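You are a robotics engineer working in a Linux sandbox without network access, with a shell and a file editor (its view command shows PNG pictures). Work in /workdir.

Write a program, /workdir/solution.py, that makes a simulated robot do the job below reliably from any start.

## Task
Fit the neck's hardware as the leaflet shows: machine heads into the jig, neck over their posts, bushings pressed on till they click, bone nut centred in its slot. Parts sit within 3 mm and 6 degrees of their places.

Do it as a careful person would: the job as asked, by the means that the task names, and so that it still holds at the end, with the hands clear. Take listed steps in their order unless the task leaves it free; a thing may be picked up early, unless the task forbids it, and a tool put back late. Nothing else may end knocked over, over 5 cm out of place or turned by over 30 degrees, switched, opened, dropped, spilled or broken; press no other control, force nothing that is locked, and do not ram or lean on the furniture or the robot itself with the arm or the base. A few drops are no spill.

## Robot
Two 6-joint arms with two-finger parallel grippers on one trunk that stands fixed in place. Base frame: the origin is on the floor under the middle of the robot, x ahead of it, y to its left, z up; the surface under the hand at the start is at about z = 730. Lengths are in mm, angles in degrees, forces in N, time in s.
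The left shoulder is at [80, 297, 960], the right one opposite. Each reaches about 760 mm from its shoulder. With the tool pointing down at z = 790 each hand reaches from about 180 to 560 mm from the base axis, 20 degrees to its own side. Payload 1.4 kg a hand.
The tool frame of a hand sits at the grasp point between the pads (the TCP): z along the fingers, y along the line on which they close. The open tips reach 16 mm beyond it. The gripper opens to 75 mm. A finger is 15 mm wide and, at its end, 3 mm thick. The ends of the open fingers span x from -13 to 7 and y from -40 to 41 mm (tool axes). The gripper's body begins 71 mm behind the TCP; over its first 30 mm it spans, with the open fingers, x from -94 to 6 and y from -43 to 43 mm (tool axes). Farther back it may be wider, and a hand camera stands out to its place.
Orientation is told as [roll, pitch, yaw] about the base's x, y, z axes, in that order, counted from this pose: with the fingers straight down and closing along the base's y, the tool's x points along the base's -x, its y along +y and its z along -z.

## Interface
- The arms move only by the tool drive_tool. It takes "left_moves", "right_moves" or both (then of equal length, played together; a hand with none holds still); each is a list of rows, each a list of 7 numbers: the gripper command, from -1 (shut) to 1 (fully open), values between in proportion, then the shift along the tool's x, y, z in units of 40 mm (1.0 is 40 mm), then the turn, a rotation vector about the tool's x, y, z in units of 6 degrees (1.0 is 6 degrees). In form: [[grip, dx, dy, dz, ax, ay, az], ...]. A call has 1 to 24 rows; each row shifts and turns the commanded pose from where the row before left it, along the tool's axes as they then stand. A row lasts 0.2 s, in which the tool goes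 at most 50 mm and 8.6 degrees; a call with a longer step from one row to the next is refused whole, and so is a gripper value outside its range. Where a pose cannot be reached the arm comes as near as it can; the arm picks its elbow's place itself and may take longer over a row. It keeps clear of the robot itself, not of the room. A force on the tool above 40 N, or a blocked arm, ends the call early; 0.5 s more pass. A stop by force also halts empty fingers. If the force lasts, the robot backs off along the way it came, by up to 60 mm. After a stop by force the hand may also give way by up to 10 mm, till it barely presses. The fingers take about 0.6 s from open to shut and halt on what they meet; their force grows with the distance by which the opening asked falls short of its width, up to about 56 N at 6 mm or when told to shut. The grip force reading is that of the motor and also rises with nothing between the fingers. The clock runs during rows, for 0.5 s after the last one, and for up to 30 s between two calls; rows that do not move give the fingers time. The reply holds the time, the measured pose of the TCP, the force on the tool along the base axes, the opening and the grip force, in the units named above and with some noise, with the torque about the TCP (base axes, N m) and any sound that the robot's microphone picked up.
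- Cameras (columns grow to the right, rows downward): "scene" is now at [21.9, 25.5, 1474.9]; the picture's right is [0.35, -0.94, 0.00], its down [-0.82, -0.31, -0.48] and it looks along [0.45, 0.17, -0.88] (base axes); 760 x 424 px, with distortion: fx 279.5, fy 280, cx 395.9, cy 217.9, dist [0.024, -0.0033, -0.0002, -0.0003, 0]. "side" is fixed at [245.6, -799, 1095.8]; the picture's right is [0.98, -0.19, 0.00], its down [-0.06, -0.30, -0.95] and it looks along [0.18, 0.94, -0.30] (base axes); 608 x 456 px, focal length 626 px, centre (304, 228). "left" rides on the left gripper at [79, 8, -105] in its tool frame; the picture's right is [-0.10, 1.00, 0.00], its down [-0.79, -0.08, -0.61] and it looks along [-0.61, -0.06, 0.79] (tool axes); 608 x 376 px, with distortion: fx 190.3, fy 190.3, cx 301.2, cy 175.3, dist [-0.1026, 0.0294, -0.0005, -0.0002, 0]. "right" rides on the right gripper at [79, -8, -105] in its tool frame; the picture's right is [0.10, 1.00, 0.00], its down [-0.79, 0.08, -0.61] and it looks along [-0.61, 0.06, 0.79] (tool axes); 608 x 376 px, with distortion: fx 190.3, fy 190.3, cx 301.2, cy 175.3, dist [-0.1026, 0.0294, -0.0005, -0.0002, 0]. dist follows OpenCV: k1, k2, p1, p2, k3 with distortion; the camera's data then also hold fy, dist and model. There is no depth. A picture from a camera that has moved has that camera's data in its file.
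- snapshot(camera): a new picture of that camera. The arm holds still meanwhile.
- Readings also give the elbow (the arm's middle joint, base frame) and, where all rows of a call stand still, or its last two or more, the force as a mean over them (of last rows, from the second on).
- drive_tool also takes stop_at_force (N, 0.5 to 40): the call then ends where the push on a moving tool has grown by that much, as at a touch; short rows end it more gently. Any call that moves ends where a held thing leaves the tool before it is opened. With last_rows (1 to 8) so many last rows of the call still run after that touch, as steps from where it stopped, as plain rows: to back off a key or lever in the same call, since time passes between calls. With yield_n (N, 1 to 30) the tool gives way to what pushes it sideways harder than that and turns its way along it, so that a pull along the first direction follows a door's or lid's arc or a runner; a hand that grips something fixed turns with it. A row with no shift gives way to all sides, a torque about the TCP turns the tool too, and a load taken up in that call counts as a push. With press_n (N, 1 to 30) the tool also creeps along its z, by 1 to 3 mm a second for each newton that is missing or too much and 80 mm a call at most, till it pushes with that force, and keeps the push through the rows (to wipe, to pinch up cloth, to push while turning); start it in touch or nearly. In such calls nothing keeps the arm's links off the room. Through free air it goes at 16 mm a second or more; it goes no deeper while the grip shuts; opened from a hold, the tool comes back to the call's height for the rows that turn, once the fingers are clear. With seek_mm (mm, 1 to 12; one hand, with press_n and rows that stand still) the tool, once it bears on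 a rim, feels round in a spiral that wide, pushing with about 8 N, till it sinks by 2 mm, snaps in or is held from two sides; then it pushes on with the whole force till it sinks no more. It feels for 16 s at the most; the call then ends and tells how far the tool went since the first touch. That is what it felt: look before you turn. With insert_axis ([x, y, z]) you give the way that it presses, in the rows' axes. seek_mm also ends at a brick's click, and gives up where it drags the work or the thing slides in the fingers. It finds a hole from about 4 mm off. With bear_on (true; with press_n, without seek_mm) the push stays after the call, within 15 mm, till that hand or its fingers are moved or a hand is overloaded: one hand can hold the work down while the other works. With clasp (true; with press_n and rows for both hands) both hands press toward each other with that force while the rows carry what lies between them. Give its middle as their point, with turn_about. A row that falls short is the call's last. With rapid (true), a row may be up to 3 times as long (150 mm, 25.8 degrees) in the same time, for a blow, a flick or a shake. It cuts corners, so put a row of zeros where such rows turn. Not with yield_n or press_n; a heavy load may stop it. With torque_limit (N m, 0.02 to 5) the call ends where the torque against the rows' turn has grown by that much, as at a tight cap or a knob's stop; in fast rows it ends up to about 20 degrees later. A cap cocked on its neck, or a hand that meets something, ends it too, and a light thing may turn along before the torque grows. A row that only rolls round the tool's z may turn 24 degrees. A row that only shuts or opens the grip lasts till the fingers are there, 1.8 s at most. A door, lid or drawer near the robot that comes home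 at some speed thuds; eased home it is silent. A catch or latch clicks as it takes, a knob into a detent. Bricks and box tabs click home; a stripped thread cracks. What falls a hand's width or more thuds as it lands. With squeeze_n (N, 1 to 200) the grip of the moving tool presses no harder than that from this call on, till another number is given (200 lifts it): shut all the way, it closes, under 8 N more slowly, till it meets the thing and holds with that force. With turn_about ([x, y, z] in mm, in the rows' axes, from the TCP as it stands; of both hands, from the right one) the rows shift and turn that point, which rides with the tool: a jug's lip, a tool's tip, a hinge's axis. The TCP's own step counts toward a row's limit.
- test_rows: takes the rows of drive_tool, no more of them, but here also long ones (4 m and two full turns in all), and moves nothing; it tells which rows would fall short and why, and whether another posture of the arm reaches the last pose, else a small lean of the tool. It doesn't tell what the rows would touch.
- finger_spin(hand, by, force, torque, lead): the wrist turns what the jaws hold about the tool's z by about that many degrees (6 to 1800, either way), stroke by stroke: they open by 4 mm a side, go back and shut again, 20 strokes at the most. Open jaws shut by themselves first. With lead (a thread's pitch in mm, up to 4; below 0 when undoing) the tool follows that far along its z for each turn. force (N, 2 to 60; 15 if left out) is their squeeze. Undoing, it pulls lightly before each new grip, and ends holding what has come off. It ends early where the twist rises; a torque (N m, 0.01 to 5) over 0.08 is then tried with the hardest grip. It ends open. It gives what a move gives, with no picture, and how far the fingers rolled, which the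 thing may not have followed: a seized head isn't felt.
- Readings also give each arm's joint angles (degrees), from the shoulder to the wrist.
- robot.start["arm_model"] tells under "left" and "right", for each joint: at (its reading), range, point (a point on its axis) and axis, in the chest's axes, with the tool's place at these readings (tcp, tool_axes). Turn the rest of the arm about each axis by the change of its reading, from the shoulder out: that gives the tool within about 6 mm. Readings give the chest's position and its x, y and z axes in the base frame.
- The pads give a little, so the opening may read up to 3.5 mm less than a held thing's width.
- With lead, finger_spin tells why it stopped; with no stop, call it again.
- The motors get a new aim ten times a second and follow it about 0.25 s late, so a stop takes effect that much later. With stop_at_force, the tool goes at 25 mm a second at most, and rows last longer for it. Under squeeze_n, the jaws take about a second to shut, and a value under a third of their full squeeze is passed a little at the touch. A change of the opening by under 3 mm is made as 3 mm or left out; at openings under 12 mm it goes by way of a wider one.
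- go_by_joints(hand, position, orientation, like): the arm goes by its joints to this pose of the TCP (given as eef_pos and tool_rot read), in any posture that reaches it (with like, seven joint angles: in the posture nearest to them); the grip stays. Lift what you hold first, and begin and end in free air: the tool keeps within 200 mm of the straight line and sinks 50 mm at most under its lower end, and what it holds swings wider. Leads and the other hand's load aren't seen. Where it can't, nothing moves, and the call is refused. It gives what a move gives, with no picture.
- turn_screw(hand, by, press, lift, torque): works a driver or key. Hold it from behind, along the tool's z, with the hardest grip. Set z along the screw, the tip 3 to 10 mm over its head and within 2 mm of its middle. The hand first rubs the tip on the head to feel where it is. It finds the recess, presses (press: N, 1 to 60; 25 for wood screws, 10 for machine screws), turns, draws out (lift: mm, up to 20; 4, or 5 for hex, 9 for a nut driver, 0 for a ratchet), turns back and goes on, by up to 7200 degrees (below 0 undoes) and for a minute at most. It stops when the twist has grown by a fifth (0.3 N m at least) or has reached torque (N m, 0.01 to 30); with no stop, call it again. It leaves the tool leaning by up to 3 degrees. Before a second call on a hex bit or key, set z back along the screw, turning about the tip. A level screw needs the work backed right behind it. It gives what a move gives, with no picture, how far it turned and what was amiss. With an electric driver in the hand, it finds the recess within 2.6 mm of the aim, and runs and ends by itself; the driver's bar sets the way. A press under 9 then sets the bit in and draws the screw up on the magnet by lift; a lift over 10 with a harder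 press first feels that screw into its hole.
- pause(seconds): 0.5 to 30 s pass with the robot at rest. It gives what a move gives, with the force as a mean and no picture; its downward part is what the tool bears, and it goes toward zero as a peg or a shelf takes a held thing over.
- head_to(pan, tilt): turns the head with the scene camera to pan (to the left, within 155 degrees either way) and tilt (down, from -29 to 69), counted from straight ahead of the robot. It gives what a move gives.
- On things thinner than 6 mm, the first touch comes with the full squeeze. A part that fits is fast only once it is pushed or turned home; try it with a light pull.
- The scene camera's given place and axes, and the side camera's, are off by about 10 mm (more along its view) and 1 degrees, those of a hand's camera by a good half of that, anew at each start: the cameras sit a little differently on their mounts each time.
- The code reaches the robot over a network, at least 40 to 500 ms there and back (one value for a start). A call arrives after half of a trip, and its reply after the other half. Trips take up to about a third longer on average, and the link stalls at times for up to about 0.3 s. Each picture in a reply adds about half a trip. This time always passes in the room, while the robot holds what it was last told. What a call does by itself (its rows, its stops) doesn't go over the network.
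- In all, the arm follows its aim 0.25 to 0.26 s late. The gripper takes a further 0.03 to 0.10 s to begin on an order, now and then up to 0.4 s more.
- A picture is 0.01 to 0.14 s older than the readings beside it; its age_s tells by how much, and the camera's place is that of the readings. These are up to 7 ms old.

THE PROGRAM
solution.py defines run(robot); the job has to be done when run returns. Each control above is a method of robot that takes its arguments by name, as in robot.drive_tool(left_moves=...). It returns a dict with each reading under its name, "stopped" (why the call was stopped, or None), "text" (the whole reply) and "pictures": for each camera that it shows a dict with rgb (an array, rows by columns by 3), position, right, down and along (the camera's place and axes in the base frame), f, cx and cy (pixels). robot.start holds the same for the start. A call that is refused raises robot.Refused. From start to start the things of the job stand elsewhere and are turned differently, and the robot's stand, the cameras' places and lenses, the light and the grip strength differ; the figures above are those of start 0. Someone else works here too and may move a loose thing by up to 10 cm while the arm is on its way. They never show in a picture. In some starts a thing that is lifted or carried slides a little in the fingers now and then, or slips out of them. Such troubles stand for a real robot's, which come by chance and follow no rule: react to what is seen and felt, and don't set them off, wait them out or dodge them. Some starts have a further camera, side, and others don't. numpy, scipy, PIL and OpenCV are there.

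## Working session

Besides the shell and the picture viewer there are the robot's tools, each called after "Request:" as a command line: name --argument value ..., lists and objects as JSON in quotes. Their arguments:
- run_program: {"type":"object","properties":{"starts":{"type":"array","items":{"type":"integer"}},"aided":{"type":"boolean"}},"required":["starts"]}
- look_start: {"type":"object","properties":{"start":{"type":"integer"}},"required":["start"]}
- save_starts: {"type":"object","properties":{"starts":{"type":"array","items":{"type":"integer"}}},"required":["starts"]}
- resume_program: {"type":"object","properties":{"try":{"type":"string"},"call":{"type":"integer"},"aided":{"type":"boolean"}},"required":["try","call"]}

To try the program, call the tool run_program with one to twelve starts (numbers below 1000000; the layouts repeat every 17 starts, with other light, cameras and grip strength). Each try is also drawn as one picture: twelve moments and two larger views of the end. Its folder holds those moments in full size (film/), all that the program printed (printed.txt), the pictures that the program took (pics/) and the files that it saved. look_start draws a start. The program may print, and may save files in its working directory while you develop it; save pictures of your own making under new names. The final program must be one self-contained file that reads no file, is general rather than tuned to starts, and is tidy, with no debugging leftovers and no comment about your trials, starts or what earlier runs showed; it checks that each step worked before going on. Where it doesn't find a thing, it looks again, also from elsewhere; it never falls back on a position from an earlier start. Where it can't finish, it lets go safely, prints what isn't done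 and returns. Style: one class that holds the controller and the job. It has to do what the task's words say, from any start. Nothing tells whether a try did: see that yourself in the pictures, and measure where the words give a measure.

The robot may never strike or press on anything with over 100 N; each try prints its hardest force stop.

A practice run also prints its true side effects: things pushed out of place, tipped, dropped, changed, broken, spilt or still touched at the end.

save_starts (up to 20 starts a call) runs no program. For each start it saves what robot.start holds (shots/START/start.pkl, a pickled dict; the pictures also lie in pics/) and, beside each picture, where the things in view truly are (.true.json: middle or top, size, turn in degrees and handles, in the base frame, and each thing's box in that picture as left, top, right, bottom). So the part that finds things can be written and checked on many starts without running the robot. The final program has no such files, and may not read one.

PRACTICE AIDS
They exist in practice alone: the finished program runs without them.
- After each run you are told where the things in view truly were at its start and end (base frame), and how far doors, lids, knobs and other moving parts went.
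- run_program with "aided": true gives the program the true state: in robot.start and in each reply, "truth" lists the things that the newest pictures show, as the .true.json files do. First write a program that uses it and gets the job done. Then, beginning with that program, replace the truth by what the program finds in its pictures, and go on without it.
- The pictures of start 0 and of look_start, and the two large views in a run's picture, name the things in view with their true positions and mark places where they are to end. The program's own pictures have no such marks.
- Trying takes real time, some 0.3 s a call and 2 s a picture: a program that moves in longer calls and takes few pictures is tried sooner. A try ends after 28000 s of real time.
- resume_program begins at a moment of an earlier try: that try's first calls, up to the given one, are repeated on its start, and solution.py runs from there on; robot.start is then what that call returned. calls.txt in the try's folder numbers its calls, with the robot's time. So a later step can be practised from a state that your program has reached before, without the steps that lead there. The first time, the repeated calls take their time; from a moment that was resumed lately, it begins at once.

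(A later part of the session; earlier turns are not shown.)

Request:
run_program --starts '[60,61,62,63,64,65,66,67,68,69,70,71]' --aided false

```text
start 60: the program ran to its end; ended at 997 s after 539 calls; force stops 0; side effects: none; picture: runs/029_start60/film.png
truly, at the start (base frame, mm): maple guitar neck middle [276.0, 97.0, 765.0], turned -90.0 degrees; treble machine head middle [370.0, 27.0, 757.0], turned -86.0 degrees; treble machine head middle [370.0, -24.0, 757.0], turned -95.0 degrees; treble machine head middle [370.0, -79.0, 757.0], turned -88.0 degrees; bass machine head middle [375.0, -135.0, 757.0], turned 138.0 degrees; bass machine head middle [280.0, -285.0, 753.0], turned 172.0 degrees; bass machine head middle [357.0, -235.0, 757.0], turned -74.0 degrees; bone string nut middle [373.0, 220.0, 752.0], turned -90.0 degrees; brass bushing middle [352.0, 162.0, 752.0], turned 90.0 degrees; brass bushing middle [352.0, 122.0, 752.0], turned 90.0 degrees; brass bushing middle [352.0, 82.0, 752.0], turned 90.0 degrees; brass bushing middle [394.0, 162.0, 752.0], turned 90.0 degrees; brass bushing middle [394.0, 122.0, 752.0], turned 90.0 degrees; brass bushing middle [394.0, 82.0, 752.0], turned 90.0 degrees; green job board middle [394.0, 100.0, 741.0], turned -90.0 degrees; headstock jig middle [490.0, 106.0, 758.0], turned -90.0 degrees
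truly, at the end (base frame, mm): maple guitar neck middle [490.0, 97.0, 777.0], turned -90.0 degrees; treble machine head middle [454.0, -145.0, 772.0], turned -90.0 degrees; treble machine head middle [454.0, -182.0, 772.0], turned -89.0 degrees; treble machine head middle [454.0, -108.0, 772.0], turned -90.0 degrees; bass machine head middle [528.0, -182.0, 772.0], turned -90.0 degrees; bass machine head middle [528.0, -145.0, 772.0], turned -90.0 degrees; bass machine head middle [527.0, -108.0, 772.0], turned -90.0 degrees; bone string nut middle [490.0, -51.0, 789.0], turned -90.0 degrees; brass bushing middle [469.0, -106.0, 778.0], turned 56.0 degrees; brass bushing middle [470.0, -180.0, 778.0], turned 43.0 degrees; brass bushing middle [512.0, -143.0, 778.0], turned 62.0 degrees; brass bushing middle [470.0, -143.0, 778.0], turned 43.0 degrees; brass bushing middle [512.0, -180.0, 778.0], turned 62.0 degrees; brass bushing middle [511.0, -106.0, 778.0], turned 60.0 degrees; yellow power plug middle [493.0, -449.0, 736.0], turned 92.0 degrees; white power plug middle [532.0, -414.0, 736.0], turned 91.0 degrees

start 61: the program ran to its end; ended at 919 s after 521 calls; force stops 0; side effects: none; picture: runs/029_start61/film.png
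truly, at the start (base frame, mm): maple guitar neck middle [326.0, 147.0, 765.0], turned -90.0 degrees; treble machine head middle [420.0, 77.0, 757.0], turned -86.0 degrees; treble machine head middle [420.0, 26.0, 757.0], turned -95.0 degrees; treble machine head middle [420.0, -29.0, 757.0], turned -88.0 degrees; bass machine head middle [420.0, -80.0, 757.0], turned -86.0 degrees; bass machine head middle [420.0, -135.0, 757.0], turned -95.0 degrees; bass machine head middle [377.0, -218.0, 757.0], turned 83.0 degrees; bone string nut middle [423.0, 270.0, 752.0], turned -90.0 degrees; brass bushing middle [402.0, 212.0, 752.0], turned 90.0 degrees; brass bushing middle [402.0, 172.0, 752.0], turned 90.0 degrees; brass bushing middle [402.0, 132.0, 752.0], turned 90.0 degrees; brass bushing middle [444.0, 212.0, 752.0], turned 90.0 degrees; brass bushing middle [444.0, 172.0, 752.0], turned 90.0 degrees; brass bushing middle [444.0, 132.0, 752.0], turned 90.0 degrees; green job board middle [444.0, 150.0, 741.0], turned -90.0 degrees; headstock jig middle [540.0, 156.0, 758.0], turned -90.0 degrees
truly, at the end (base frame, mm): maple guitar neck middle [540.0, 147.0, 777.0], turned -90.0 degrees; treble machine head middle [504.0, -95.0, 772.0], turned -90.0 degrees; treble machine head middle [504.0, -132.0, 772.0], turned -90.0 degrees; treble machine head middle [504.0, -58.0, 772.0], turned -90.0 degrees; bass machine head middle [578.0, -58.0, 772.0], turned -90.0 degrees; bass machine head middle [578.0, -95.0, 772.0], turned -90.0 degrees; bass machine head middle [578.0, -132.0, 772.0], turned -90.0 degrees; bone string nut middle [541.0, -2.0, 789.0], turned -90.0 degrees; brass bushing middle [520.0, -56.0, 778.0], turned 53.0 degrees; brass bushing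 middle [520.0, -130.0, 778.0], turned 40.0 degrees; brass bushing middle [562.0, -93.0, 778.0], turned 60.0 degrees; brass bushing middle [520.0, -93.0, 778.0], turned 50.0 degrees; brass bushing middle [562.0, -130.0, 778.0], turned 37.0 degrees; brass bushing middle [562.0, -56.0, 778.0], turned 76.0 degrees; yellow power plug middle [543.0, -399.0, 736.0], turned 92.0 degrees; white power plug middle [582.0, -364.0, 736.0], turned 91.0 degrees

start 62: the program ran to its end; ended at 999 s after 499 calls; force stops 0; side effects: none; picture: runs/029_start62/film.png
truly, at the start (base frame, mm): maple guitar neck middle [326.0, 97.0, 765.0], turned -90.0 degrees; treble machine head middle [435.0, 45.0, 757.0], turned 81.0 degrees; treble machine head middle [420.0, -24.0, 757.0], turned -95.0 degrees; treble machine head middle [408.0, -75.0, 757.0], turned 86.0 degrees; bass machine head middle [420.0, -130.0, 757.0], turned -86.0 degrees; bass machine head middle [420.0, -185.0, 757.0], turned -95.0 degrees; bass machine head middle [336.0, -268.0, 757.0], turned 104.0 degrees; bone string nut middle [423.0, 220.0, 752.0], turned -90.0 degrees; brass bushing middle [402.0, 162.0, 752.0], turned 90.0 degrees; brass bushing middle [402.0, 122.0, 752.0], turned 90.0 degrees; brass bushing middle [402.0, 82.0, 752.0], turned 90.0 degrees; brass bushing middle [444.0, 162.0, 752.0], turned 90.0 degrees; brass bushing middle [444.0, 122.0, 752.0], turned 90.0 degrees; brass bushing middle [444.0, 82.0, 752.0], turned 90.0 degrees; green job board middle [444.0, 100.0, 741.0], turned -90.0 degrees; headstock jig middle [540.0, 106.0, 758.0], turned -90.0 degrees
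truly, at the end (base frame, mm): maple guitar neck middle [540.0, 98.0, 777.0], turned -90.0 degrees; treble machine head middle [504.0, -145.0, 772.0], turned -89.0 degrees; treble machine head middle [504.0, -108.0, 772.0], turned -91.0 degrees; treble machine head middle [504.0, -182.0, 772.0], turned -89.0 degrees; bass machine head middle [578.0, -108.0, 772.0], turned -90.0 degrees; bass machine head middle [578.0, -145.0, 772.0], turned -90.0 degrees; bass machine head middle [578.0, -182.0, 772.0], turned -90.0 degrees; bone string nut middle [542.0, -50.0, 789.0], turned -90.0 degrees; brass bushing middle [520.0, -179.0, 778.0], turned 61.0 degrees; brass bushing middle [520.0, -142.0, 778.0], turned 59.0 degrees; brass bushing middle [562.0, -105.0, 778.0], turned 62.0 degrees; brass bushing middle [520.0, -105.0, 778.0], turned 49.0 degrees; brass bushing middle [562.0, -179.0, 778.0], turned 61.0 degrees; brass bushing middle [562.0, -142.0, 778.0], turned 61.0 degrees; yellow power plug middle [543.0, -449.0, 736.0], turned 92.0 degrees; white power plug middle [582.0, -414.0, 736.0], turned 91.0 degrees

start 63: the program ran to its end; ended at 841 s after 471 calls; force stops 0; side effects: none; picture: runs/029_start63/film.png
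truly, at the start (base frame, mm): maple guitar neck middle [276.0, 247.0, 765.0], turned -90.0 degrees; treble machine head middle [370.0, 177.0, 757.0], turned -86.0 degrees; treble machine head middle [370.0, 126.0, 757.0], turned -95.0 degrees; treble machine head middle [401.0, 35.0, 757.0], turned -144.0 degrees; bass machine head middle [388.0, -39.0, 757.0], turned -123.0 degrees; bass machine head middle [381.0, -141.0, 752.0], turned -176.0 degrees; bass machine head middle [285.0, -96.0, 757.0], turned -90.0 degrees; bone string nut middle [373.0, 370.0, 752.0], turned -90.0 degrees; brass bushing middle [352.0, 312.0, 752.0], turned 90.0 degrees; brass bushing middle [352.0, 272.0, 752.0], turned 90.0 degrees; brass bushing middle [352.0, 232.0, 752.0], turned 90.0 degrees; brass bushing middle [394.0, 312.0, 752.0], turned 90.0 degrees; brass bushing middle [394.0, 272.0, 752.0], turned 90.0 degrees; brass bushing middle [394.0, 232.0, 752.0], turned 90.0 degrees; green job board middle [394.0, 250.0, 741.0], turned -90.0 degrees; headstock jig middle [490.0, 256.0, 758.0], turned -90.0 degrees
truly, at the end (base frame, mm): maple guitar neck middle [488.0, 246.0, 777.0], turned -90.0 degrees; treble machine head middle [453.0, 41.0, 772.0], turned -90.0 degrees; treble machine head middle [453.0, 4.0, 772.0], turned -90.0 degrees; treble machine head middle [453.0, -33.0, 772.0], turned -90.0 degrees; bass machine head middle [527.0, 4.0, 772.0], turned -90.0 degrees; bass machine head middle [527.0, -33.0, 772.0], turned -90.0 degrees; bass machine head middle [527.0, 41.0, 772.0], turned -90.0 degrees; bone string nut middle [490.0, 99.0, 789.0], turned -89.0 degrees; brass bushing middle [469.0, 6.0, 778.0], turned 60.0 degrees; brass bushing middle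 [469.0, 43.0, 778.0], turned 61.0 degrees; brass bushing middle [511.0, 7.0, 778.0], turned 83.0 degrees; brass bushing middle [469.0, -31.0, 778.0], turned 46.0 degrees; brass bushing middle [511.0, -30.0, 778.0], turned 45.0 degrees; brass bushing middle [511.0, 44.0, 778.0], turned 83.0 degrees; green job board middle [394.0, 250.0, 741.0], turned -90.0 degrees; yellow power lead middle [493.0, -545.0, 732.0]

start 64: the program ran to its end; ended at 1143 s after 550 calls; force stops 0; side effects: none; picture: runs/029_start64/film.png
truly, at the start (base frame, mm): maple guitar neck middle [376.0, 97.0, 765.0], turned -90.0 degrees; treble machine head middle [470.0, 27.0, 757.0], turned -86.0 degrees; treble machine head middle [470.0, -24.0, 757.0], turned -95.0 degrees; treble machine head middle [470.0, -79.0, 757.0], turned -88.0 degrees; bass machine head middle [470.0, -130.0, 757.0], turned -86.0 degrees; bass machine head middle [473.0, -196.0, 757.0], turned -128.0 degrees; bass machine head middle [394.0, -270.0, 757.0], turned 144.0 degrees; bone string nut middle [473.0, 220.0, 752.0], turned -90.0 degrees; brass bushing middle [452.0, 162.0, 752.0], turned 90.0 degrees; brass bushing middle [452.0, 122.0, 752.0], turned 90.0 degrees; brass bushing middle [452.0, 82.0, 752.0], turned 90.0 degrees; brass bushing middle [494.0, 162.0, 752.0], turned 90.0 degrees; brass bushing middle [494.0, 122.0, 752.0], turned 90.0 degrees; brass bushing middle [494.0, 82.0, 752.0], turned 90.0 degrees; green job board middle [494.0, 100.0, 741.0], turned -90.0 degrees; headstock jig middle [590.0, 106.0, 758.0], turned -90.0 degrees
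truly, at the end (base frame, mm): maple guitar neck middle [590.0, 97.0, 777.0], turned -90.0 degrees; treble machine head middle [553.0, -145.0, 772.0], turned -91.0 degrees; treble machine head middle [554.0, -182.0, 772.0], turned -89.0 degrees; treble machine head middle [553.0, -109.0, 772.0], turned -90.0 degrees; bass machine head middle [628.0, -108.0, 772.0], turned -90.0 degrees; bass machine head middle [627.0, -145.0, 772.0], turned -91.0 degrees; bass machine head middle [628.0, -182.0, 772.0], turned -89.0 degrees; bone string nut middle [592.0, -51.0, 789.0], turned -90.0 degrees; brass bushing middle [569.0, -106.0, 778.0], turned 36.0 degrees; brass bushing middle [570.0, -180.0, 778.0], turned 61.0 degrees; brass bushing middle [612.0, -180.0, 778.0], turned 60.0 degrees; brass bushing middle [570.0, -143.0, 778.0], turned 35.0 degrees; brass bushing middle [612.0, -143.0, 778.0], turned 59.0 degrees; brass bushing middle [611.0, -106.0, 778.0], turned 56.0 degrees; yellow power plug middle [593.0, -449.0, 736.0], turned 92.0 degrees; white power plug middle [632.0, -414.0, 736.0], turned 91.0 degrees
truly, parts that move: mailer right front ear turns from 90 (shut) to 0 (open) degrees: -0 at the start, -0 to -0 on the way, -0 at the end

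start 65: the program ran to its end; ended at 1054 s after 539 calls; force stops 0; side effects: none; picture: runs/029_start65/film.png
truly, at the start (base frame, mm): maple guitar neck middle [376.0, 97.0, 765.0], turned -90.0 degrees; treble machine head middle [470.0, 27.0, 757.0], turned -86.0 degrees; treble machine head middle [470.0, -24.0, 757.0], turned -95.0 degrees; treble machine head middle [470.0, -79.0, 757.0], turned -88.0 degrees; bass machine head middle [470.0, -130.0, 757.0], turned -86.0 degrees; bass machine head middle [474.0, -225.0, 757.0], turned -95.0 degrees; bass machine head middle [382.0, -285.0, 753.0], turned 150.0 degrees; bone string nut middle [473.0, 220.0, 752.0], turned -90.0 degrees; brass bushing middle [452.0, 162.0, 752.0], turned 90.0 degrees; brass bushing middle [452.0, 122.0, 752.0], turned 90.0 degrees; brass bushing middle [452.0, 82.0, 752.0], turned 90.0 degrees; brass bushing middle [494.0, 162.0, 752.0], turned 90.0 degrees; brass bushing middle [494.0, 122.0, 752.0], turned 90.0 degrees; brass bushing middle [494.0, 82.0, 752.0], turned 90.0 degrees; green job board middle [494.0, 100.0, 741.0], turned -90.0 degrees; headstock jig middle [590.0, 106.0, 758.0], turned -90.0 degrees
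truly, at the end (base frame, mm): maple guitar neck middle [590.0, 97.0, 777.0], turned -90.0 degrees; treble machine head middle [554.0, -108.0, 772.0], turned -90.0 degrees; treble machine head middle [554.0, -182.0, 772.0], turned -90.0 degrees; treble machine head middle [554.0, -145.0, 772.0], turned -90.0 degrees; bass machine head middle [628.0, -108.0, 772.0], turned -90.0 degrees; bass machine head middle [628.0, -145.0, 772.0], turned -90.0 degrees; bass machine head middle [628.0, -182.0, 772.0], turned -90.0 degrees; bone string nut middle [592.0, -51.0, 789.0], turned -90.0 degrees; brass bushing middle [570.0, -180.0, 778.0], turned 37.0 degrees; brass bushing middle [570.0, -143.0, 778.0], turned 60.0 degrees; brass bushing middle [612.0, -180.0, 778.0], turned 56.0 degrees; brass bushing middle [570.0, -106.0, 778.0], turned 54.0 degrees; brass bushing middle [612.0, -143.0, 778.0], turned 58.0 degrees; brass bushing middle [612.0, -106.0, 778.0], turned 63.0 degrees; yellow power plug middle [593.0, -449.0, 736.0], turned 92.0 degrees; white power plug middle [632.0, -414.0, 736.0], turned 91.0 degrees

start 66: the program ran to its end; ended at 1071 s after 571 calls; force stops 0; side effects: none; picture: runs/029_start66/film.png
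truly, at the start (base frame, mm): maple guitar neck middle [426.0, 247.0, 765.0], turned -90.0 degrees; treble machine head middle [520.0, 177.0, 757.0], turned -86.0 degrees; treble machine head middle [520.0, 126.0, 757.0], turned -95.0 degrees; treble machine head middle [520.0, 71.0, 757.0], turned -88.0 degrees; bass machine head middle [520.0, 20.0, 757.0], turned -86.0 degrees; bass machine head middle [537.0, -75.0, 757.0], turned -84.0 degrees; bass machine head middle [440.0, -115.0, 757.0], turned -131.0 degrees; bone string nut middle [523.0, 370.0, 752.0], turned -90.0 degrees; brass bushing middle [502.0, 312.0, 752.0], turned 90.0 degrees; brass bushing middle [502.0, 272.0, 752.0], turned 90.0 degrees; brass bushing middle [502.0, 232.0, 752.0], turned 90.0 degrees; brass bushing middle [544.0, 312.0, 752.0], turned 90.0 degrees; brass bushing middle [544.0, 272.0, 752.0], turned 90.0 degrees; brass bushing middle [544.0, 232.0, 752.0], turned 90.0 degrees; green job board middle [544.0, 250.0, 741.0], turned -90.0 degrees; headstock jig middle [640.0, 256.0, 758.0], turned -90.0 degrees
truly, at the end (base frame, mm): maple guitar neck middle [613.0, 246.0, 777.0], turned -94.0 degrees; treble machine head middle [559.0, 7.0, 772.0], turned -94.0 degrees; treble machine head middle [561.0, 44.0, 772.0], turned -94.0 degrees; treble machine head middle [556.0, -30.0, 772.0], turned -94.0 degrees; bass machine head middle [630.0, -35.0, 772.0], turned -94.0 degrees; bass machine head middle [635.0, 39.0, 772.0], turned -94.0 degrees; bass machine head middle [633.0, 2.0, 772.0], turned -94.0 degrees; bone string nut middle [603.0, 98.0, 789.0], turned -94.0 degrees; brass bushing middle [578.0, 45.0, 778.0], turned 71.0 degrees; brass bushing middle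 [575.0, 8.0, 778.0], turned 57.0 degrees; brass bushing middle [617.0, 5.0, 778.0], turned 77.0 degrees; brass bushing middle [573.0, -29.0, 778.0], turned 54.0 degrees; brass bushing middle [614.0, -32.0, 778.0], turned 44.0 degrees; brass bushing middle [620.0, 42.0, 778.0], turned 73.0 degrees; green job board middle [544.0, 250.0, 741.0], turned -90.0 degrees; headstock jig middle [612.0, 255.0, 758.0], turned -94.0 degrees
truly, parts that move: mailer right front ear turns from 90 (shut) to 0 (open) degrees: -0 at the start, -0 to -0 on the way, -0 at the end

start 67: the program ran to its end; ended at 954 s after 513 calls; force stops 0; side effects: none; picture: runs/029_start67/film.png
truly, at the start (base frame, mm): maple guitar neck middle [376.0, 47.0, 765.0], turned -90.0 degrees; treble machine head middle [470.0, -23.0, 757.0], turned -86.0 degrees; treble machine head middle [470.0, -74.0, 757.0], turned -95.0 degrees; treble machine head middle [458.0, -272.0, 757.0], turned -97.0 degrees; bass machine head middle [470.0, -180.0, 757.0], turned -86.0 degrees; bass machine head middle [366.0, -321.0, 757.0], turned 134.0 degrees; bass machine head middle [467.0, -329.0, 752.0], turned 3.0 degrees; bone string nut middle [473.0, 170.0, 752.0], turned -90.0 degrees; brass bushing middle [452.0, 112.0, 752.0], turned 90.0 degrees; brass bushing middle [452.0, 72.0, 752.0], turned 90.0 degrees; brass bushing middle [452.0, 32.0, 752.0], turned 90.0 degrees; brass bushing middle [494.0, 112.0, 752.0], turned 90.0 degrees; brass bushing middle [494.0, 72.0, 752.0], turned 90.0 degrees; brass bushing middle [494.0, 32.0, 752.0], turned 90.0 degrees; green job board middle [494.0, 50.0, 741.0], turned -90.0 degrees; headstock jig middle [590.0, 56.0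, 758.0], turned -90.0 degrees
truly, at the end (base frame, mm): maple guitar neck middle [589.0, 47.0, 777.0], turned -90.0 degrees; treble machine head middle [554.0, -158.0, 772.0], turned -90.0 degrees; treble machine head middle [554.0, -195.0, 772.0], turned -90.0 degrees; treble machine head middle [554.0, -232.0, 772.0], turned -90.0 degrees; bass machine head middle [628.0, -158.0, 772.0], turned -90.0 degrees; bass machine head middle [628.0, -232.0, 772.0], turned -90.0 degrees; bass machine head middle [628.0, -195.0, 772.0], turned -90.0 degrees; bone string nut middle [590.0, -101.0, 789.0], turned -90.0 degrees; brass bushing middle [570.0, -230.0, 778.0], turned 60.0 degrees; brass bushing middle [570.0, -193.0, 778.0], turned 60.0 degrees; brass bushing middle [612.0, -193.0, 778.0], turned 61.0 degrees; brass bushing middle [569.0, -156.0, 778.0], turned 61.0 degrees; brass bushing middle [611.0, -156.0, 778.0], turned 61.0 degrees; brass bushing middle [612.0, -230.0, 778.0], turned 61.0 degrees; yellow power plug middle [593.0, -499.0, 736.0], turned 92.0 degrees; white power plug middle [632.0, -464.0, 736.0], turned 91.0 degrees

start 68: the program ran to its end; ended at 824 s after 462 calls; force stops 0; side effects: none; picture: runs/029_start68/film.png
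truly, at the start (base frame, mm): maple guitar neck middle [276.0, 147.0, 765.0], turned -90.0 degrees; treble machine head middle [370.0, 77.0, 757.0], turned -86.0 degrees; treble machine head middle [370.0, 26.0, 757.0], turned -95.0 degrees; treble machine head middle [302.0, -215.0, 757.0], turned -4.0 degrees; bass machine head middle [370.0, -80.0, 757.0], turned -86.0 degrees; bass machine head middle [363.0, -249.0, 750.0], turned 171.0 degrees; bass machine head middle [370.0, -187.0, 757.0], turned -88.0 degrees; bone string nut middle [373.0, 270.0, 752.0], turned -90.0 degrees; brass bushing middle [352.0, 212.0, 752.0], turned 90.0 degrees; brass bushing middle [352.0, 172.0, 752.0], turned 90.0 degrees; brass bushing middle [352.0, 132.0, 752.0], turned 90.0 degrees; brass bushing middle [394.0, 212.0, 752.0], turned 90.0 degrees; brass bushing middle [394.0, 172.0, 752.0], turned 90.0 degrees; brass bushing middle [394.0, 132.0, 752.0], turned 90.0 degrees; green job board middle [394.0, 150.0, 741.0], turned -90.0 degrees; headstock jig middle [490.0, 156.0, 758.0], turned -90.0 degrees
truly, at the end (base frame, mm): maple guitar neck middle [490.0, 148.0, 777.0], turned -90.0 degrees; treble machine head middle [453.0, -58.0, 772.0], turned -89.0 degrees; treble machine head middle [453.0, -95.0, 772.0], turned -89.0 degrees; treble machine head middle [453.0, -132.0, 772.0], turned -90.0 degrees; bass machine head middle [527.0, -95.0, 772.0], turned -91.0 degrees; bass machine head middle [527.0, -132.0, 772.0], turned -90.0 degrees; bass machine head middle [527.0, -58.0, 772.0], turned -90.0 degrees; bone string nut middle [490.0, 0.0, 789.0], turned -90.0 degrees; brass bushing middle [469.0, -55.0, 778.0], turned 63.0 degrees; brass bushing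 middle [469.0, -92.0, 778.0], turned 56.0 degrees; brass bushing middle [511.0, -55.0, 778.0], turned 56.0 degrees; brass bushing middle [469.0, -129.0, 778.0], turned 34.0 degrees; brass bushing middle [511.0, -129.0, 778.0], turned 44.0 degrees; brass bushing middle [511.0, -92.0, 778.0], turned 57.0 degrees; yellow power plug middle [493.0, -399.0, 736.0], turned 92.0 degrees; white power plug middle [532.0, -364.0, 736.0], turned 91.0 degrees

start 69: the program ran to its end; ended at 1198 s after 667 calls; force stops 0; side effects: none; picture: runs/029_start69/film.png
truly, at the start (base frame, mm): maple guitar neck middle [376.0, 147.0, 765.0], turned -90.0 degrees; treble machine head middle [487.0, 79.0, 757.0], turned -60.0 degrees; treble machine head middle [470.0, 26.0, 757.0], turned -95.0 degrees; treble machine head middle [470.0, -29.0, 757.0], turned -88.0 degrees; bass machine head middle [470.0, -80.0, 757.0], turned -86.0 degrees; bass machine head middle [470.0, -136.0, 757.0], turned -95.0 degrees; bass machine head middle [388.0, -233.0, 753.0], turned 150.0 degrees; bone string nut middle [473.0, 270.0, 752.0], turned -90.0 degrees; brass bushing middle [452.0, 212.0, 752.0], turned 90.0 degrees; brass bushing middle [452.0, 172.0, 752.0], turned 90.0 degrees; brass bushing middle [452.0, 132.0, 752.0], turned 90.0 degrees; brass bushing middle [494.0, 212.0, 752.0], turned 90.0 degrees; brass bushing middle [494.0, 172.0, 752.0], turned 90.0 degrees; brass bushing middle [494.0, 132.0, 752.0], turned 90.0 degrees; green job board middle [494.0, 150.0, 741.0], turned -90.0 degrees; headstock jig middle [590.0, 156.0, 758.0], turned -90.0 degrees
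truly, at the end (base frame, mm): maple guitar neck middle [566.0, 145.0, 777.0], turned -94.0 degrees; treble machine head middle [512.0, -132.0, 772.0], turned -94.0 degrees; treble machine head middle [516.0, -58.0, 772.0], turned -93.0 degrees; treble machine head middle [514.0, -95.0, 772.0], turned -94.0 degrees; bass machine head middle [590.0, -63.0, 772.0], turned -94.0 degrees; bass machine head middle [588.0, -100.0, 772.0], turned -94.0 degrees; bass machine head middle [586.0, -136.0, 772.0], turned -94.0 degrees; bone string nut middle [558.0, -3.0, 789.0], turned -94.0 degrees; brass bushing middle [528.0, -130.0, 778.0], turned 47.0 degrees; brass bushing middle [532.0, -57.0, 778.0], turned 82.0 degrees; brass bushing middle [570.0, -133.0, 778.0], turned 54.0 degrees; brass bushing middle [530.0, -94.0, 778.0], turned 32.0 degrees; brass bushing middle [572.0, -96.0, 778.0], turned 48.0 degrees; brass bushing middle [574.0, -59.0, 778.0], turned 84.0 degrees; yellow power plug middle [593.0, -399.0, 736.0], turned 92.0 degrees; green job board middle [494.0, 150.0, 741.0], turned -90.0 degrees
truly, parts that move: mailer right inner wall turns from 90 (shut) to 0 (open) degrees: -0 at the start, -0 to -0 on the way, -0 at the end; mailer right front ear turns from 90 (shut) to 0 (open) degrees: -0 at the start, -0 to -0 on the way, -0 at the end

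start 70: the program ran to its end; ended at 1062 s after 581 calls; force stops 0; side effects: none; picture: runs/029_start70/film.png
truly, at the start (base frame, mm): maple guitar neck middle [376.0, 147.0, 765.0], turned -90.0 degrees; treble machine head middle [470.0, 77.0, 757.0], turned -86.0 degrees; treble machine head middle [470.0, 26.0, 757.0], turned -95.0 degrees; treble machine head middle [470.0, -29.0, 757.0], turned -88.0 degrees; bass machine head middle [470.0, -80.0, 757.0], turned -86.0 degrees; bass machine head middle [476.0, -171.0, 757.0], turned -81.0 degrees; bass machine head middle [380.0, -220.0, 757.0], turned 105.0 degrees; bone string nut middle [473.0, 270.0, 752.0], turned -90.0 degrees; brass bushing middle [452.0, 172.0, 752.0], turned 90.0 degrees; brass bushing middle [452.0, 132.0, 752.0], turned 90.0 degrees; brass bushing middle [494.0, 212.0, 752.0], turned 90.0 degrees; brass bushing middle [494.0, 172.0, 752.0], turned 90.0 degrees; brass bushing middle [494.0, 132.0, 752.0], turned 90.0 degrees; green job board middle [494.0, 150.0, 741.0], turned -90.0 degrees; headstock jig middle [590.0, 156.0, 758.0], turned -90.0 degrees
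truly, at the end (base frame, mm): maple guitar neck middle [573.0, 145.0, 777.0], turned -93.0 degrees; treble machine head middle [524.0, -132.0, 772.0], turned -93.0 degrees; treble machine head middle [527.0, -58.0, 772.0], turned -92.0 degrees; treble machine head middle [525.0, -95.0, 772.0], turned -93.0 degrees; bass machine head middle [601.0, -62.0, 772.0], turned -93.0 degrees; bass machine head middle [599.0, -98.0, 772.0], turned -91.0 degrees; bass machine head middle [598.0, -135.0, 772.0], turned -92.0 degrees; bone string nut middle [569.0, -3.0, 789.0], turned -93.0 degrees; brass bushing middle [543.0, -57.0, 778.0], turned 48.0 degrees; brass bushing middle [540.0, -131.0, 778.0], turned 49.0 degrees; brass bushing middle [582.0, -133.0, 778.0], turned 58.0 degrees; brass bushing middle [542.0, -94.0, 778.0], turned 48.0 degrees; brass bushing middle [584.0, -96.0, 778.0], turned 64.0 degrees; brass bushing middle [585.0, -59.0, 778.0], turned 71.0 degrees; yellow power plug middle [593.0, -399.0, 736.0], turned 92.0 degrees; white power plug middle [632.0, -364.0, 736.0], turned 91.0 degrees
truly, parts that move: mailer left front ear turns from 90 (shut) to 0 (open) degrees: -0 at the start, -0 to -0 on the way, -0 at the end; mailer right front ear turns from 90 (shut) to 0 (open) degrees: -0 at the start, -0 to -0 on the way, -0 at the end

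start 71: the program ran to its end; ended at 1181 s after 641 calls; force stops 0; side effects: none; picture: runs/029_start71/film.png
truly, at the start (base frame, mm): maple guitar neck middle [376.0, 197.0, 765.0], turned -90.0 degrees; treble machine head middle [470.0, 127.0, 757.0], turned -86.0 degrees; treble machine head middle [470.0, 76.0, 757.0], turned -95.0 degrees; treble machine head middle [489.0, -23.0, 757.0], turned 127.0 degrees; bass machine head middle [397.0, -163.0, 757.0], turned -9.0 degrees; bass machine head middle [482.0, -108.0, 757.0], turned 173.0 degrees; bass machine head middle [458.0, -187.0, 748.0], turned -86.0 degrees; bone string nut middle [473.0, 320.0, 752.0], turned -90.0 degrees; brass bushing middle [452.0, 262.0, 752.0], turned 90.0 degrees; brass bushing middle [452.0, 222.0, 752.0], turned 90.0 degrees; brass bushing middle [452.0, 182.0, 752.0], turned 90.0 degrees; brass bushing middle [494.0, 262.0, 752.0], turned 90.0 degrees; brass bushing middle [494.0, 222.0, 752.0], turned 90.0 degrees; brass bushing middle [494.0, 182.0, 752.0], turned 90.0 degrees; green job board middle [494.0, 200.0, 741.0], turned -90.0 degrees; headstock jig middle [590.0, 206.0, 758.0], turned -90.0 degrees
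truly, at the end (base frame, mm): maple guitar neck middle [575.0, 193.0, 777.0], turned -93.0 degrees; treble machine head middle [527.0, -47.0, 772.0], turned -92.0 degrees; treble machine head middle [529.0, -10.0, 772.0], turned -92.0 degrees; treble machine head middle [525.0, -84.0, 772.0], turned -92.0 degrees; bass machine head middle [601.0, -51.0, 772.0], turned -93.0 degrees; bass machine head middle [599.0, -87.0, 772.0], turned -93.0 degrees; bass machine head middle [603.0, -14.0, 772.0], turned -92.0 degrees; bone string nut middle [569.0, 45.0, 789.0], turned -93.0 degrees; brass bushing middle [542.0, -83.0, 778.0], turned 29.0 degrees; brass bushing middle [543.0, -46.0, 778.0], turned 61.0 degrees; brass bushing middle [587.0, -11.0, 778.0], turned 80.0 degrees; brass bushing middle [545.0, -9.0, 778.0], turned 56.0 degrees; brass bushing middle [584.0, -85.0, 778.0], turned 48.0 degrees; brass bushing middle [585.0, -48.0, 778.0], turned 48.0 degrees; yellow power plug middle [593.0, -349.0, 736.0], turned 92.0 degrees; green job board middle [494.0, 200.0, 741.0], turned -90.0 degrees
```

```bash
cd /workdir; for d in runs/029_*; do echo "$d: $(cat $d/printed.txt | head -5)"; done; ls runs/029_start60 runs/029_start60/film; grep -c . runs/029_*/calls.txt; head -20 runs/029_start60/calls.txt
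```

```text
runs/029_start60: 
runs/029_start61: 
runs/029_start62: 
runs/029_start63: 
runs/029_start64: 
runs/029_start65: 
runs/029_start66: 
runs/029_start67: 
runs/029_start68: 
runs/029_start69: 
runs/029_start70: 
runs/029_start71: 
runs/029_start60:
calls.txt
film
film.png
pics
printed.txt
solution.py

runs/029_start60/film:
00_0s.png
01_39s.png
02_79s.png
03_121s.png
04_179s.png
05_253s.png
06_322s.png
07_445s.png
08_609s.png
09_752s.png
10_879s.png
11_997s.png
runs/029_start60/calls.txt:539
runs/029_start61/calls.txt:521
runs/029_start62/calls.txt:499
runs/029_start63/calls.txt:471
runs/029_start64/calls.txt:550
runs/029_start65/calls.txt:539
runs/029_start66/calls.txt:571
runs/029_start67/calls.txt:513
runs/029_start68/calls.txt:462
runs/029_start69/calls.txt:667
runs/029_start70/calls.txt:581
runs/029_start71/calls.txt:641
1 1.2 s go_by_joints
2 2.1 s go_by_joints
3 6.0 s drive_tool
4 10.5 s drive_tool
5 10.7 s snapshot
6 14.9 s test_rows
7 18.4 s drive_tool
8 18.6 s snapshot
9 19.9 s pause
10 22.8 s test_rows
11 25.9 s drive_tool
12 26.0 s snapshot
13 29.5 s test_rows
14 33.8 s drive_tool
15 38.9 s drive_tool
16 39.1 s snapshot
17 40.4 s pause
18 43.0 s test_rows
19 46.2 s drive_tool
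20 46.4 s snapshot
```

View /workdir/runs/029_start66/film.png

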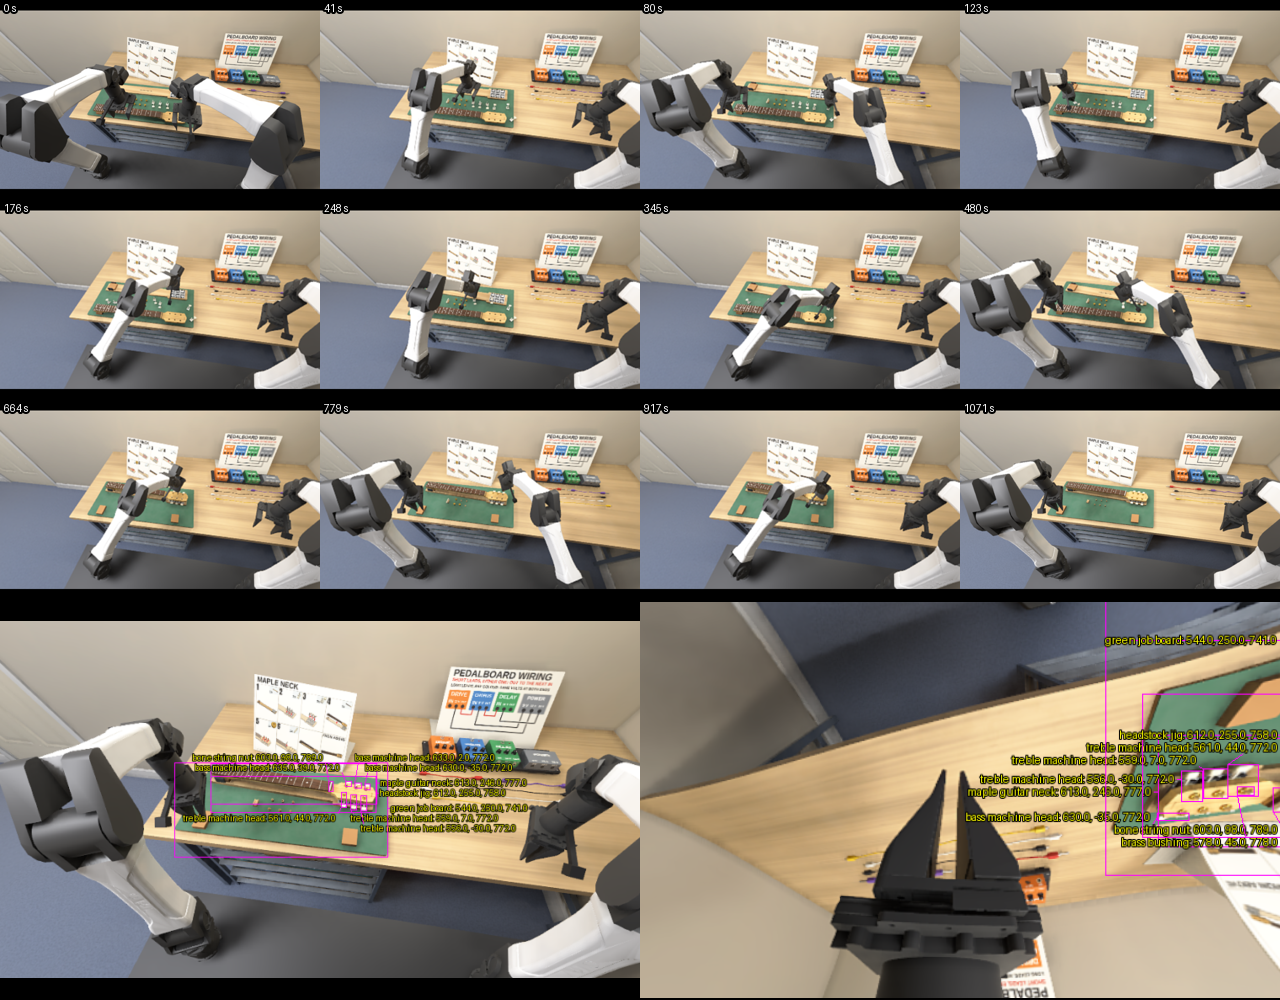

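```bash
cd /workdir; ls dev; cat dev/y2.py; cat dev/dbg.py
```

```text
bush.py
collect.py
dbg.py
edgestat.py
elbows.py
errs.py
fithead.py
fitshape.py
off.py
onpost.py
puts.py
second.py
shares.py
x1.py
x2.py
x3.py
x4.py
x5.py
x6.py
y1.py
y2.py
y3.py
MAXSEARCH=6
MAXTROUBLE=6
def script(j):
    j.work();j.finish();P('FINISHED')
import pickle,time,os,traceback
np.set_printoptions(suppress=True,linewidth=220,precision=2)
LOG=open('log.txt','w')
def P(*a): print(*a,file=LOG,flush=True)
def six(v): return np.r_[v[:3],v[3:]/DEG].round(2)
def desc(t): return f"[{t[0,3]:.1f} {t[1,3]:.1f} {t[2,3]:.1f} y{yaw_of(t):.1f} l{lean_of(t):.1f}]"
def tdesc(t): return f"[{t[0,3]:.1f} {t[1,3]:.1f} {t[2,3]:.1f} y{wrap(yaw_of(t)+180):.0f} t{np.arcsin(t[2,0]*-1)/DEG:.0f}]"
CONST={k:globals()[k] for k in('HEAD','BUSHING','NUT','NECK','TREBLE','BASS')}
CONST.update({'S%d'%i:s for i,(f,s) in enumerate(HEAD_SEATS)})
CONST.update(BF=BUSHING.forms[0],NF=NUT.forms[0],KF=NECK.forms[0],JF=jig_shape(),OF=board_shape())
class Pk(pickle.Pickler):
    def persistent_id(s,o):
        if isinstance(o,(SimpleNamespace,np.ndarray)):
            for k,v in CONST.items():
                if v is o: return k
class Up(pickle.Unpickler):
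    def persistent_load(s,k): return CONST[k]
def save(o,f): Pk(open(f,'wb')).dump(o)
def load(f): return Up(open(f,'rb')).load()
def nm(n): return n.name[:4].replace('mach','treb' if n.form is TREBLE else 'bass')+str(n.number)
class Counted:
    def __init__(s,robot,job): s._r,s._j=robot,job;s.start=robot.start;s.Refused=robot.Refused
    def __getattr__(s,k):
        def f(**a):
            s._j.calls+=1;t=time.time();r=getattr(s._r,k)(**a);s._j.spent[k]=s._j.spent.get(k,0)+np.array([1,time.time()-t])
            if r.get('truth') and k=='snapshot': s._j.truth=r['truth']
            return r
        return f
class Dev(Job):
    def __init__(s,robot):
        s.n=0;s.truth=robot.start.get('truth');s.calls=0;s.spent={};s.setup(robot);super().__init__(s.robot);s.jig.form=CONST['JF'];s.board.form=CONST['OF']
    def setup(s,robot): s.t0=time.process_time();os.makedirs('im',exist_ok=True);s.cur=None;s.robot=Counted(robot,s)
    def snap(s): return dict({k:v for k,v in vars(s).items() if k not in('robot','cur','t0','trouble')},reply=dict(s.reply,pictures=None,truth=None))
    def flush(s):
        if s.cur is not None: cv2.imwrite(f'im/{s.cur.n:03d}.jpg',s.cur.draw[...,::-1],[1,88])
    def view(s,camera,lens=None):
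        s.flush();v=super().view(camera,lens);v.n=s.n;s.n+=1;v.draw=cv2.resize(v.lens['rgb'],None,fx=2,fy=2,interpolation=cv2.INTER_CUBIC);s.cur=v
        P(f'VIEW {v.n} {camera.name} t={s.reply["time_s"]} call={s.calls} cpu={time.process_time()-s.t0:.0f}',tdesc(s.place(camera.parent)))
        save(dict(lens=v.lens,cam=camera.number,state=s.snap()),f'im/{v.n:03d}.pkl')
        return v
    def match(s,view,nodes,*a,**k):
        r=super().match(view,nodes,*a,**k)
        if r.lesson is not None:
            s.last=r.pixels,r.hits
            P('    match',*[nm(n) for n in nodes],r.share.round(2),r.length.round(0),'surp %.1f'%r.surprise,six(r.lesson[2][:6]))
        else: P('    match',*[nm(n) for n in nodes],'unseen')
        s.lessons=getattr(view,'lessons',[])+[r];view.lessons=s.lessons
        return r
    def learn(s,*a):
        for r in getattr(s.cur,'lessons',[]):
            if r.lesson is not None and r.lesson[0] is a[0]:
                for u,h in zip(r.pixels,r.hits): cv2.circle(s.cur.draw,(int((u[0]*2+.5)*8),int((u[1]*2+.5)*8)),7,(255,0,0) if h>.5 else (0,0,255),-1,cv2.LINE_AA,3)
        s.lessons=None;super().learn(*a)
    def snap(s): return dict({k:v for k,v in vars(s).items() if k not in('robot','cur','t0','trouble','lessons','last')},reply=dict(s.reply,pictures=None,truth=None))
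    def take(s,reply):
        super().take(reply)
        x=[l for l in reply['text'].split('\n') if l and not l.startswith(('left_','right_','time_s','chest','head pan','left joints','right joints','stops so far'))]
        if x or reply['stopped']: P('   !!',reply['stopped'],x)
    def versus(s,p):
        if not s.truth: return ''
        key={'machine head':'machine','bushing':'bushing','nut':'nut','neck':'neck','jig':'jig'}[p.name]
        mid={'machine':[16,2 if p.form is TREBLE else -2,18.5],'bushing':[0,0,5],'nut':[0,0,5],'neck':[0,240.2,12.5],'jig':[0,249.2,19]}[key]
        c=carry(s.place(p),mid);b=[t for t in s.truth if 'board' in t['name']]
        if b: s.bc=b[0]['centre'][:2]
        if hasattr(s,'bc'): c=carry(flat(*s.bc,739)@invert(s.place(s.board)),c)
        T=sorted([t for t in s.truth if key in t['name']],key=lambda t:np.linalg.norm(t['centre']-c))
        return f"err {(c-T[0]['centre']).round(1)} true {T[0]['name'][:4]} {T[0]['centre']} y{T[0]['yaw']} l{T[0]['tilt']}" if T else 'not shown'
    def track(s,view,*things,**k):
        r=super().track(view,*things,**k)
        if len(things)==1 and things[0] is not s.board: P('     ',nm(things[0]),r,desc(s.between(s.board,things[0])[0]),s.versus(things[0]))
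        elif s.neck.parent in s.hands or s.watcher: P('      neck',desc(s.between(s.jig,s.neck)[0]),s.versus(s.neck))
        return r
    def choose(s,view,part,*a,**k):
        r=super().choose(view,part,*a,**k);P('   choose',nm(part),r,desc(part.local),s.versus(part) if r else '');return r
    def follow(s,hand,path,*a,**k):
        super().follow(hand,path,*a,**k);P('    moved',len(path),'short',((path[-1]-hand.q)/DEG).round(2),gap(s.true_tool(hand,path[-1])[0],s.place(hand))[:3].round(1),'F',s.reply[hand.name+'_contact_force'])
    def command(s,hand,path,rapid=False):
        q=hand.q;r=super().command(hand,path,rapid)
        if len(path)==3: print(*((path[0]-path[1])/DEG).round(2)[3:],*((hand.q-q)/DEG).round(2)[3:],*(q/DEG).round()[3:],hand.name,file=open('kicks.txt','a'))
        return r
    def trim(s,hand,goal,point,tol):
        c=s.calls;r=super().trim(hand,goal,point,tol);ch=s.steer(hand,goal,point)*[0,0,0,1,1,1]
        P(f'    trim {r:.1f} ->',(s.point_jacobian(hand,point)[:2]@ch).round(2),'yaw %.2f'%(ch[5]/DEG),s.calls-c,'kicks',(hand.kick[:,3:]/DEG).ravel().round(1));return r
    def plan(s,part,base,seat,*a,**k):
        t=time.process_time();r=super().plan(part,base,seat,*a,**k)
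        P('PLAN',nm(part),desc(s.place(part)),r[0].name,'from',tdesc(s.place(part)@r[1]),'to',nm(r[2]),tdesc(s.place(r[2])@r[3]@r[1]),'cpu %.1f'%(time.process_time()-t));return r
    def mark(s,tag):
        P(f'MARK {tag} call={s.calls} t={s.reply["time_s"]}');save(dict(state=s.snap()),f'im/c{s.calls}.pkl')
    def carry_on(s,part,base,seat,*a,**k):
        s.mark('carry');r=super().carry_on(part,base,seat,*a,**k);P('CARRIED',nm(part),r);return r
    def logged(s,f):
        try: return f()
        except RuntimeError as e:
            P('TROUBLE',e,'call',s.calls,'view',s.n-1);s.mark('trouble');s.troubles=getattr(s,'troubles',0)+1
            if s.troubles>=globals().get('MAXTROUBLE',99): raise KeyError('too much trouble: %s'%e)
            raise
    def persist(s,step): super().persist(lambda:s.logged(step))
    def find_lost(s): s.logged(super().find_lost)
    def empty_hands(s): s.logged(super().empty_hands)
    def draw_jig_near(s):
        s.mark('draw');r=super().draw_jig_near();P('DRAWN',r,desc(s.jig.local),s.versus(s.jig));return r
    def set_down(s,hand,part): P('SETDOWN',nm(part));super().set_down(hand,part)
    def survey(s):
        super().survey()
        for p in s.things[1:]: P('FOUND',nm(p),desc(p.local),s.versus(p))
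    def search(s,parts,near=None):
        s.searches=getattr(s,'searches',0)+1
        if s.searches>globals().get('MAXSEARCH',3): raise KeyError('too many searches')
        P('SEARCH',near);super().search(parts,near)
    def press(s,b):
        s.mark('press');r=super().press(b);P('PRESSED',nm(b),s.versus(b));return r
    def push(s,hand,point,force):
        a=s.place(hand);super().push(hand,point,force);P('   push',force,(hand.q/DEG).round(),tdesc(a),'moved',six(gap(s.place(hand)@pose(point),a@pose(point))),'click',s.click_heard)
    def release(s,hand,part,base):
        P('   release',nm(part),'on',nm(base),desc(s.between(base,part)[0]),'w',s.opening(hand));super().release(hand,part,base)
    def set_fingers(s,hand,o):
        super().set_fingers(hand,o);P('    fingers',o,'->',s.opening(hand))
    def attach(s,node,parent):
        super().attach(node,parent)
        if parent is not None and parent.errors is not None: P('   in hand',nm(node),carry(node.local,carry(node.kind.grips[0,0],node.kind.pad))-node.kind.pad)
def run(robot):
    if 'RESUME' in globals():
        j=Dev.__new__(Dev);vars(j).update(load('/workdir/runs/'+RESUME)['state']);j.setup(robot);j.spent={}
    else: j=Dev(robot)
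    try: script(j)
    except (KeyError,RuntimeError) as e: P('GAVE UP',traceback.format_exc()[-900:]);print('gave up',e)
    except Exception: P('CRASH',traceback.format_exc());print(traceback.format_exc()[-300:])
    j.flush();j.mark('end');P('cpu',time.process_time()-j.t0,j.spent)
```

```bash
cd /workdir; cat > /tmp/chk.py <<'E'
import numpy as np
# bushing centres (x,y), nut (x,y,turn), neck turn: end states of starts 60-71
D={60:([(469,-106),(470,-180),(512,-143),(470,-143),(512,-180),(511,-106)],(490,-51,-90),(490,97,-90)),
61:([(520,-56),(520,-130),(562,-93),(520,-93),(562,-130),(562,-56)],(541,-2,-90),(540,147,-90)),
62:([(520,-179),(520,-142),(562,-105),(520,-105),(562,-179),(562,-142)],(542,-50,-90),(540,98,-90)),
63:([(469,6),(469,43),(511,7),(469,-31),(511,-30),(511,44)],(490,99,-89),(488,246,-90)),
64:([(569,-106),(570,-180),(612,-180),(570,-143),(612,-143),(611,-106)],(592,-51,-90),(590,97,-90)),
65:([(570,-180),(570,-143),(612,-180),(570,-106),(612,-143),(612,-106)],(592,-51,-90),(590,97,-90)),
66:([(578,45),(575,8),(617,5),(573,-29),(614,-32),(620,42)],(603,98,-94),(613,246,-94)),
67:([(570,-230),(570,-193),(612,-193),(569,-156),(611,-156),(612,-230)],(590,-101,-90),(589,47,-90)),
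68:([(469,-55),(469,-92),(511,-55),(469,-129),(511,-129),(511,-92)],(490,0,-90),(490,148,-90)),
69:([(528,-130),(532,-57),(570,-133),(530,-94),(572,-96),(574,-59)],(558,-3,-94),(566,145,-94)),
70:([(543,-57),(540,-131),(582,-133),(542,-94),(584,-96),(585,-59)],(569,-3,-93),(573,145,-93)),
71:([(542,-83),(543,-46),(587,-11),(545,-9),(584,-85),(585,-48)],(569,45,-93),(575,193,-93))}
for k,(b,n,nk) in D.items():
    m=np.mean(b,0);a=np.array(nk[:2])-m;a=a/np.linalg.norm(a);d=np.array(n[:2])-m
    print(k,'nut along %.1f across %.1f turn %d'%(d@a,d@[a[1],-a[0]],n[2]-nk[2]))
E
python /tmp/chk.py
```

```text
60 nut along 92.0 across -0.4 turn 0
61 nut along 91.0 across 0.4 turn 0
62 nut along 92.0 across 1.4 turn 0
63 nut along 92.5 across 0.8 turn 1
64 nut along 92.0 across 1.6 turn 0
65 nut along 92.0 across 1.4 turn 0
66 nut along 91.8 across 0.4 turn 0
67 nut along 92.0 across -0.0 turn 0
68 nut along 92.0 across 0.0 turn 0
69 nut along 92.1 across 1.3 turn 0
70 nut along 92.2 across 2.4 turn 0
71 nut along 92.1 across 0.6 turn 0
```

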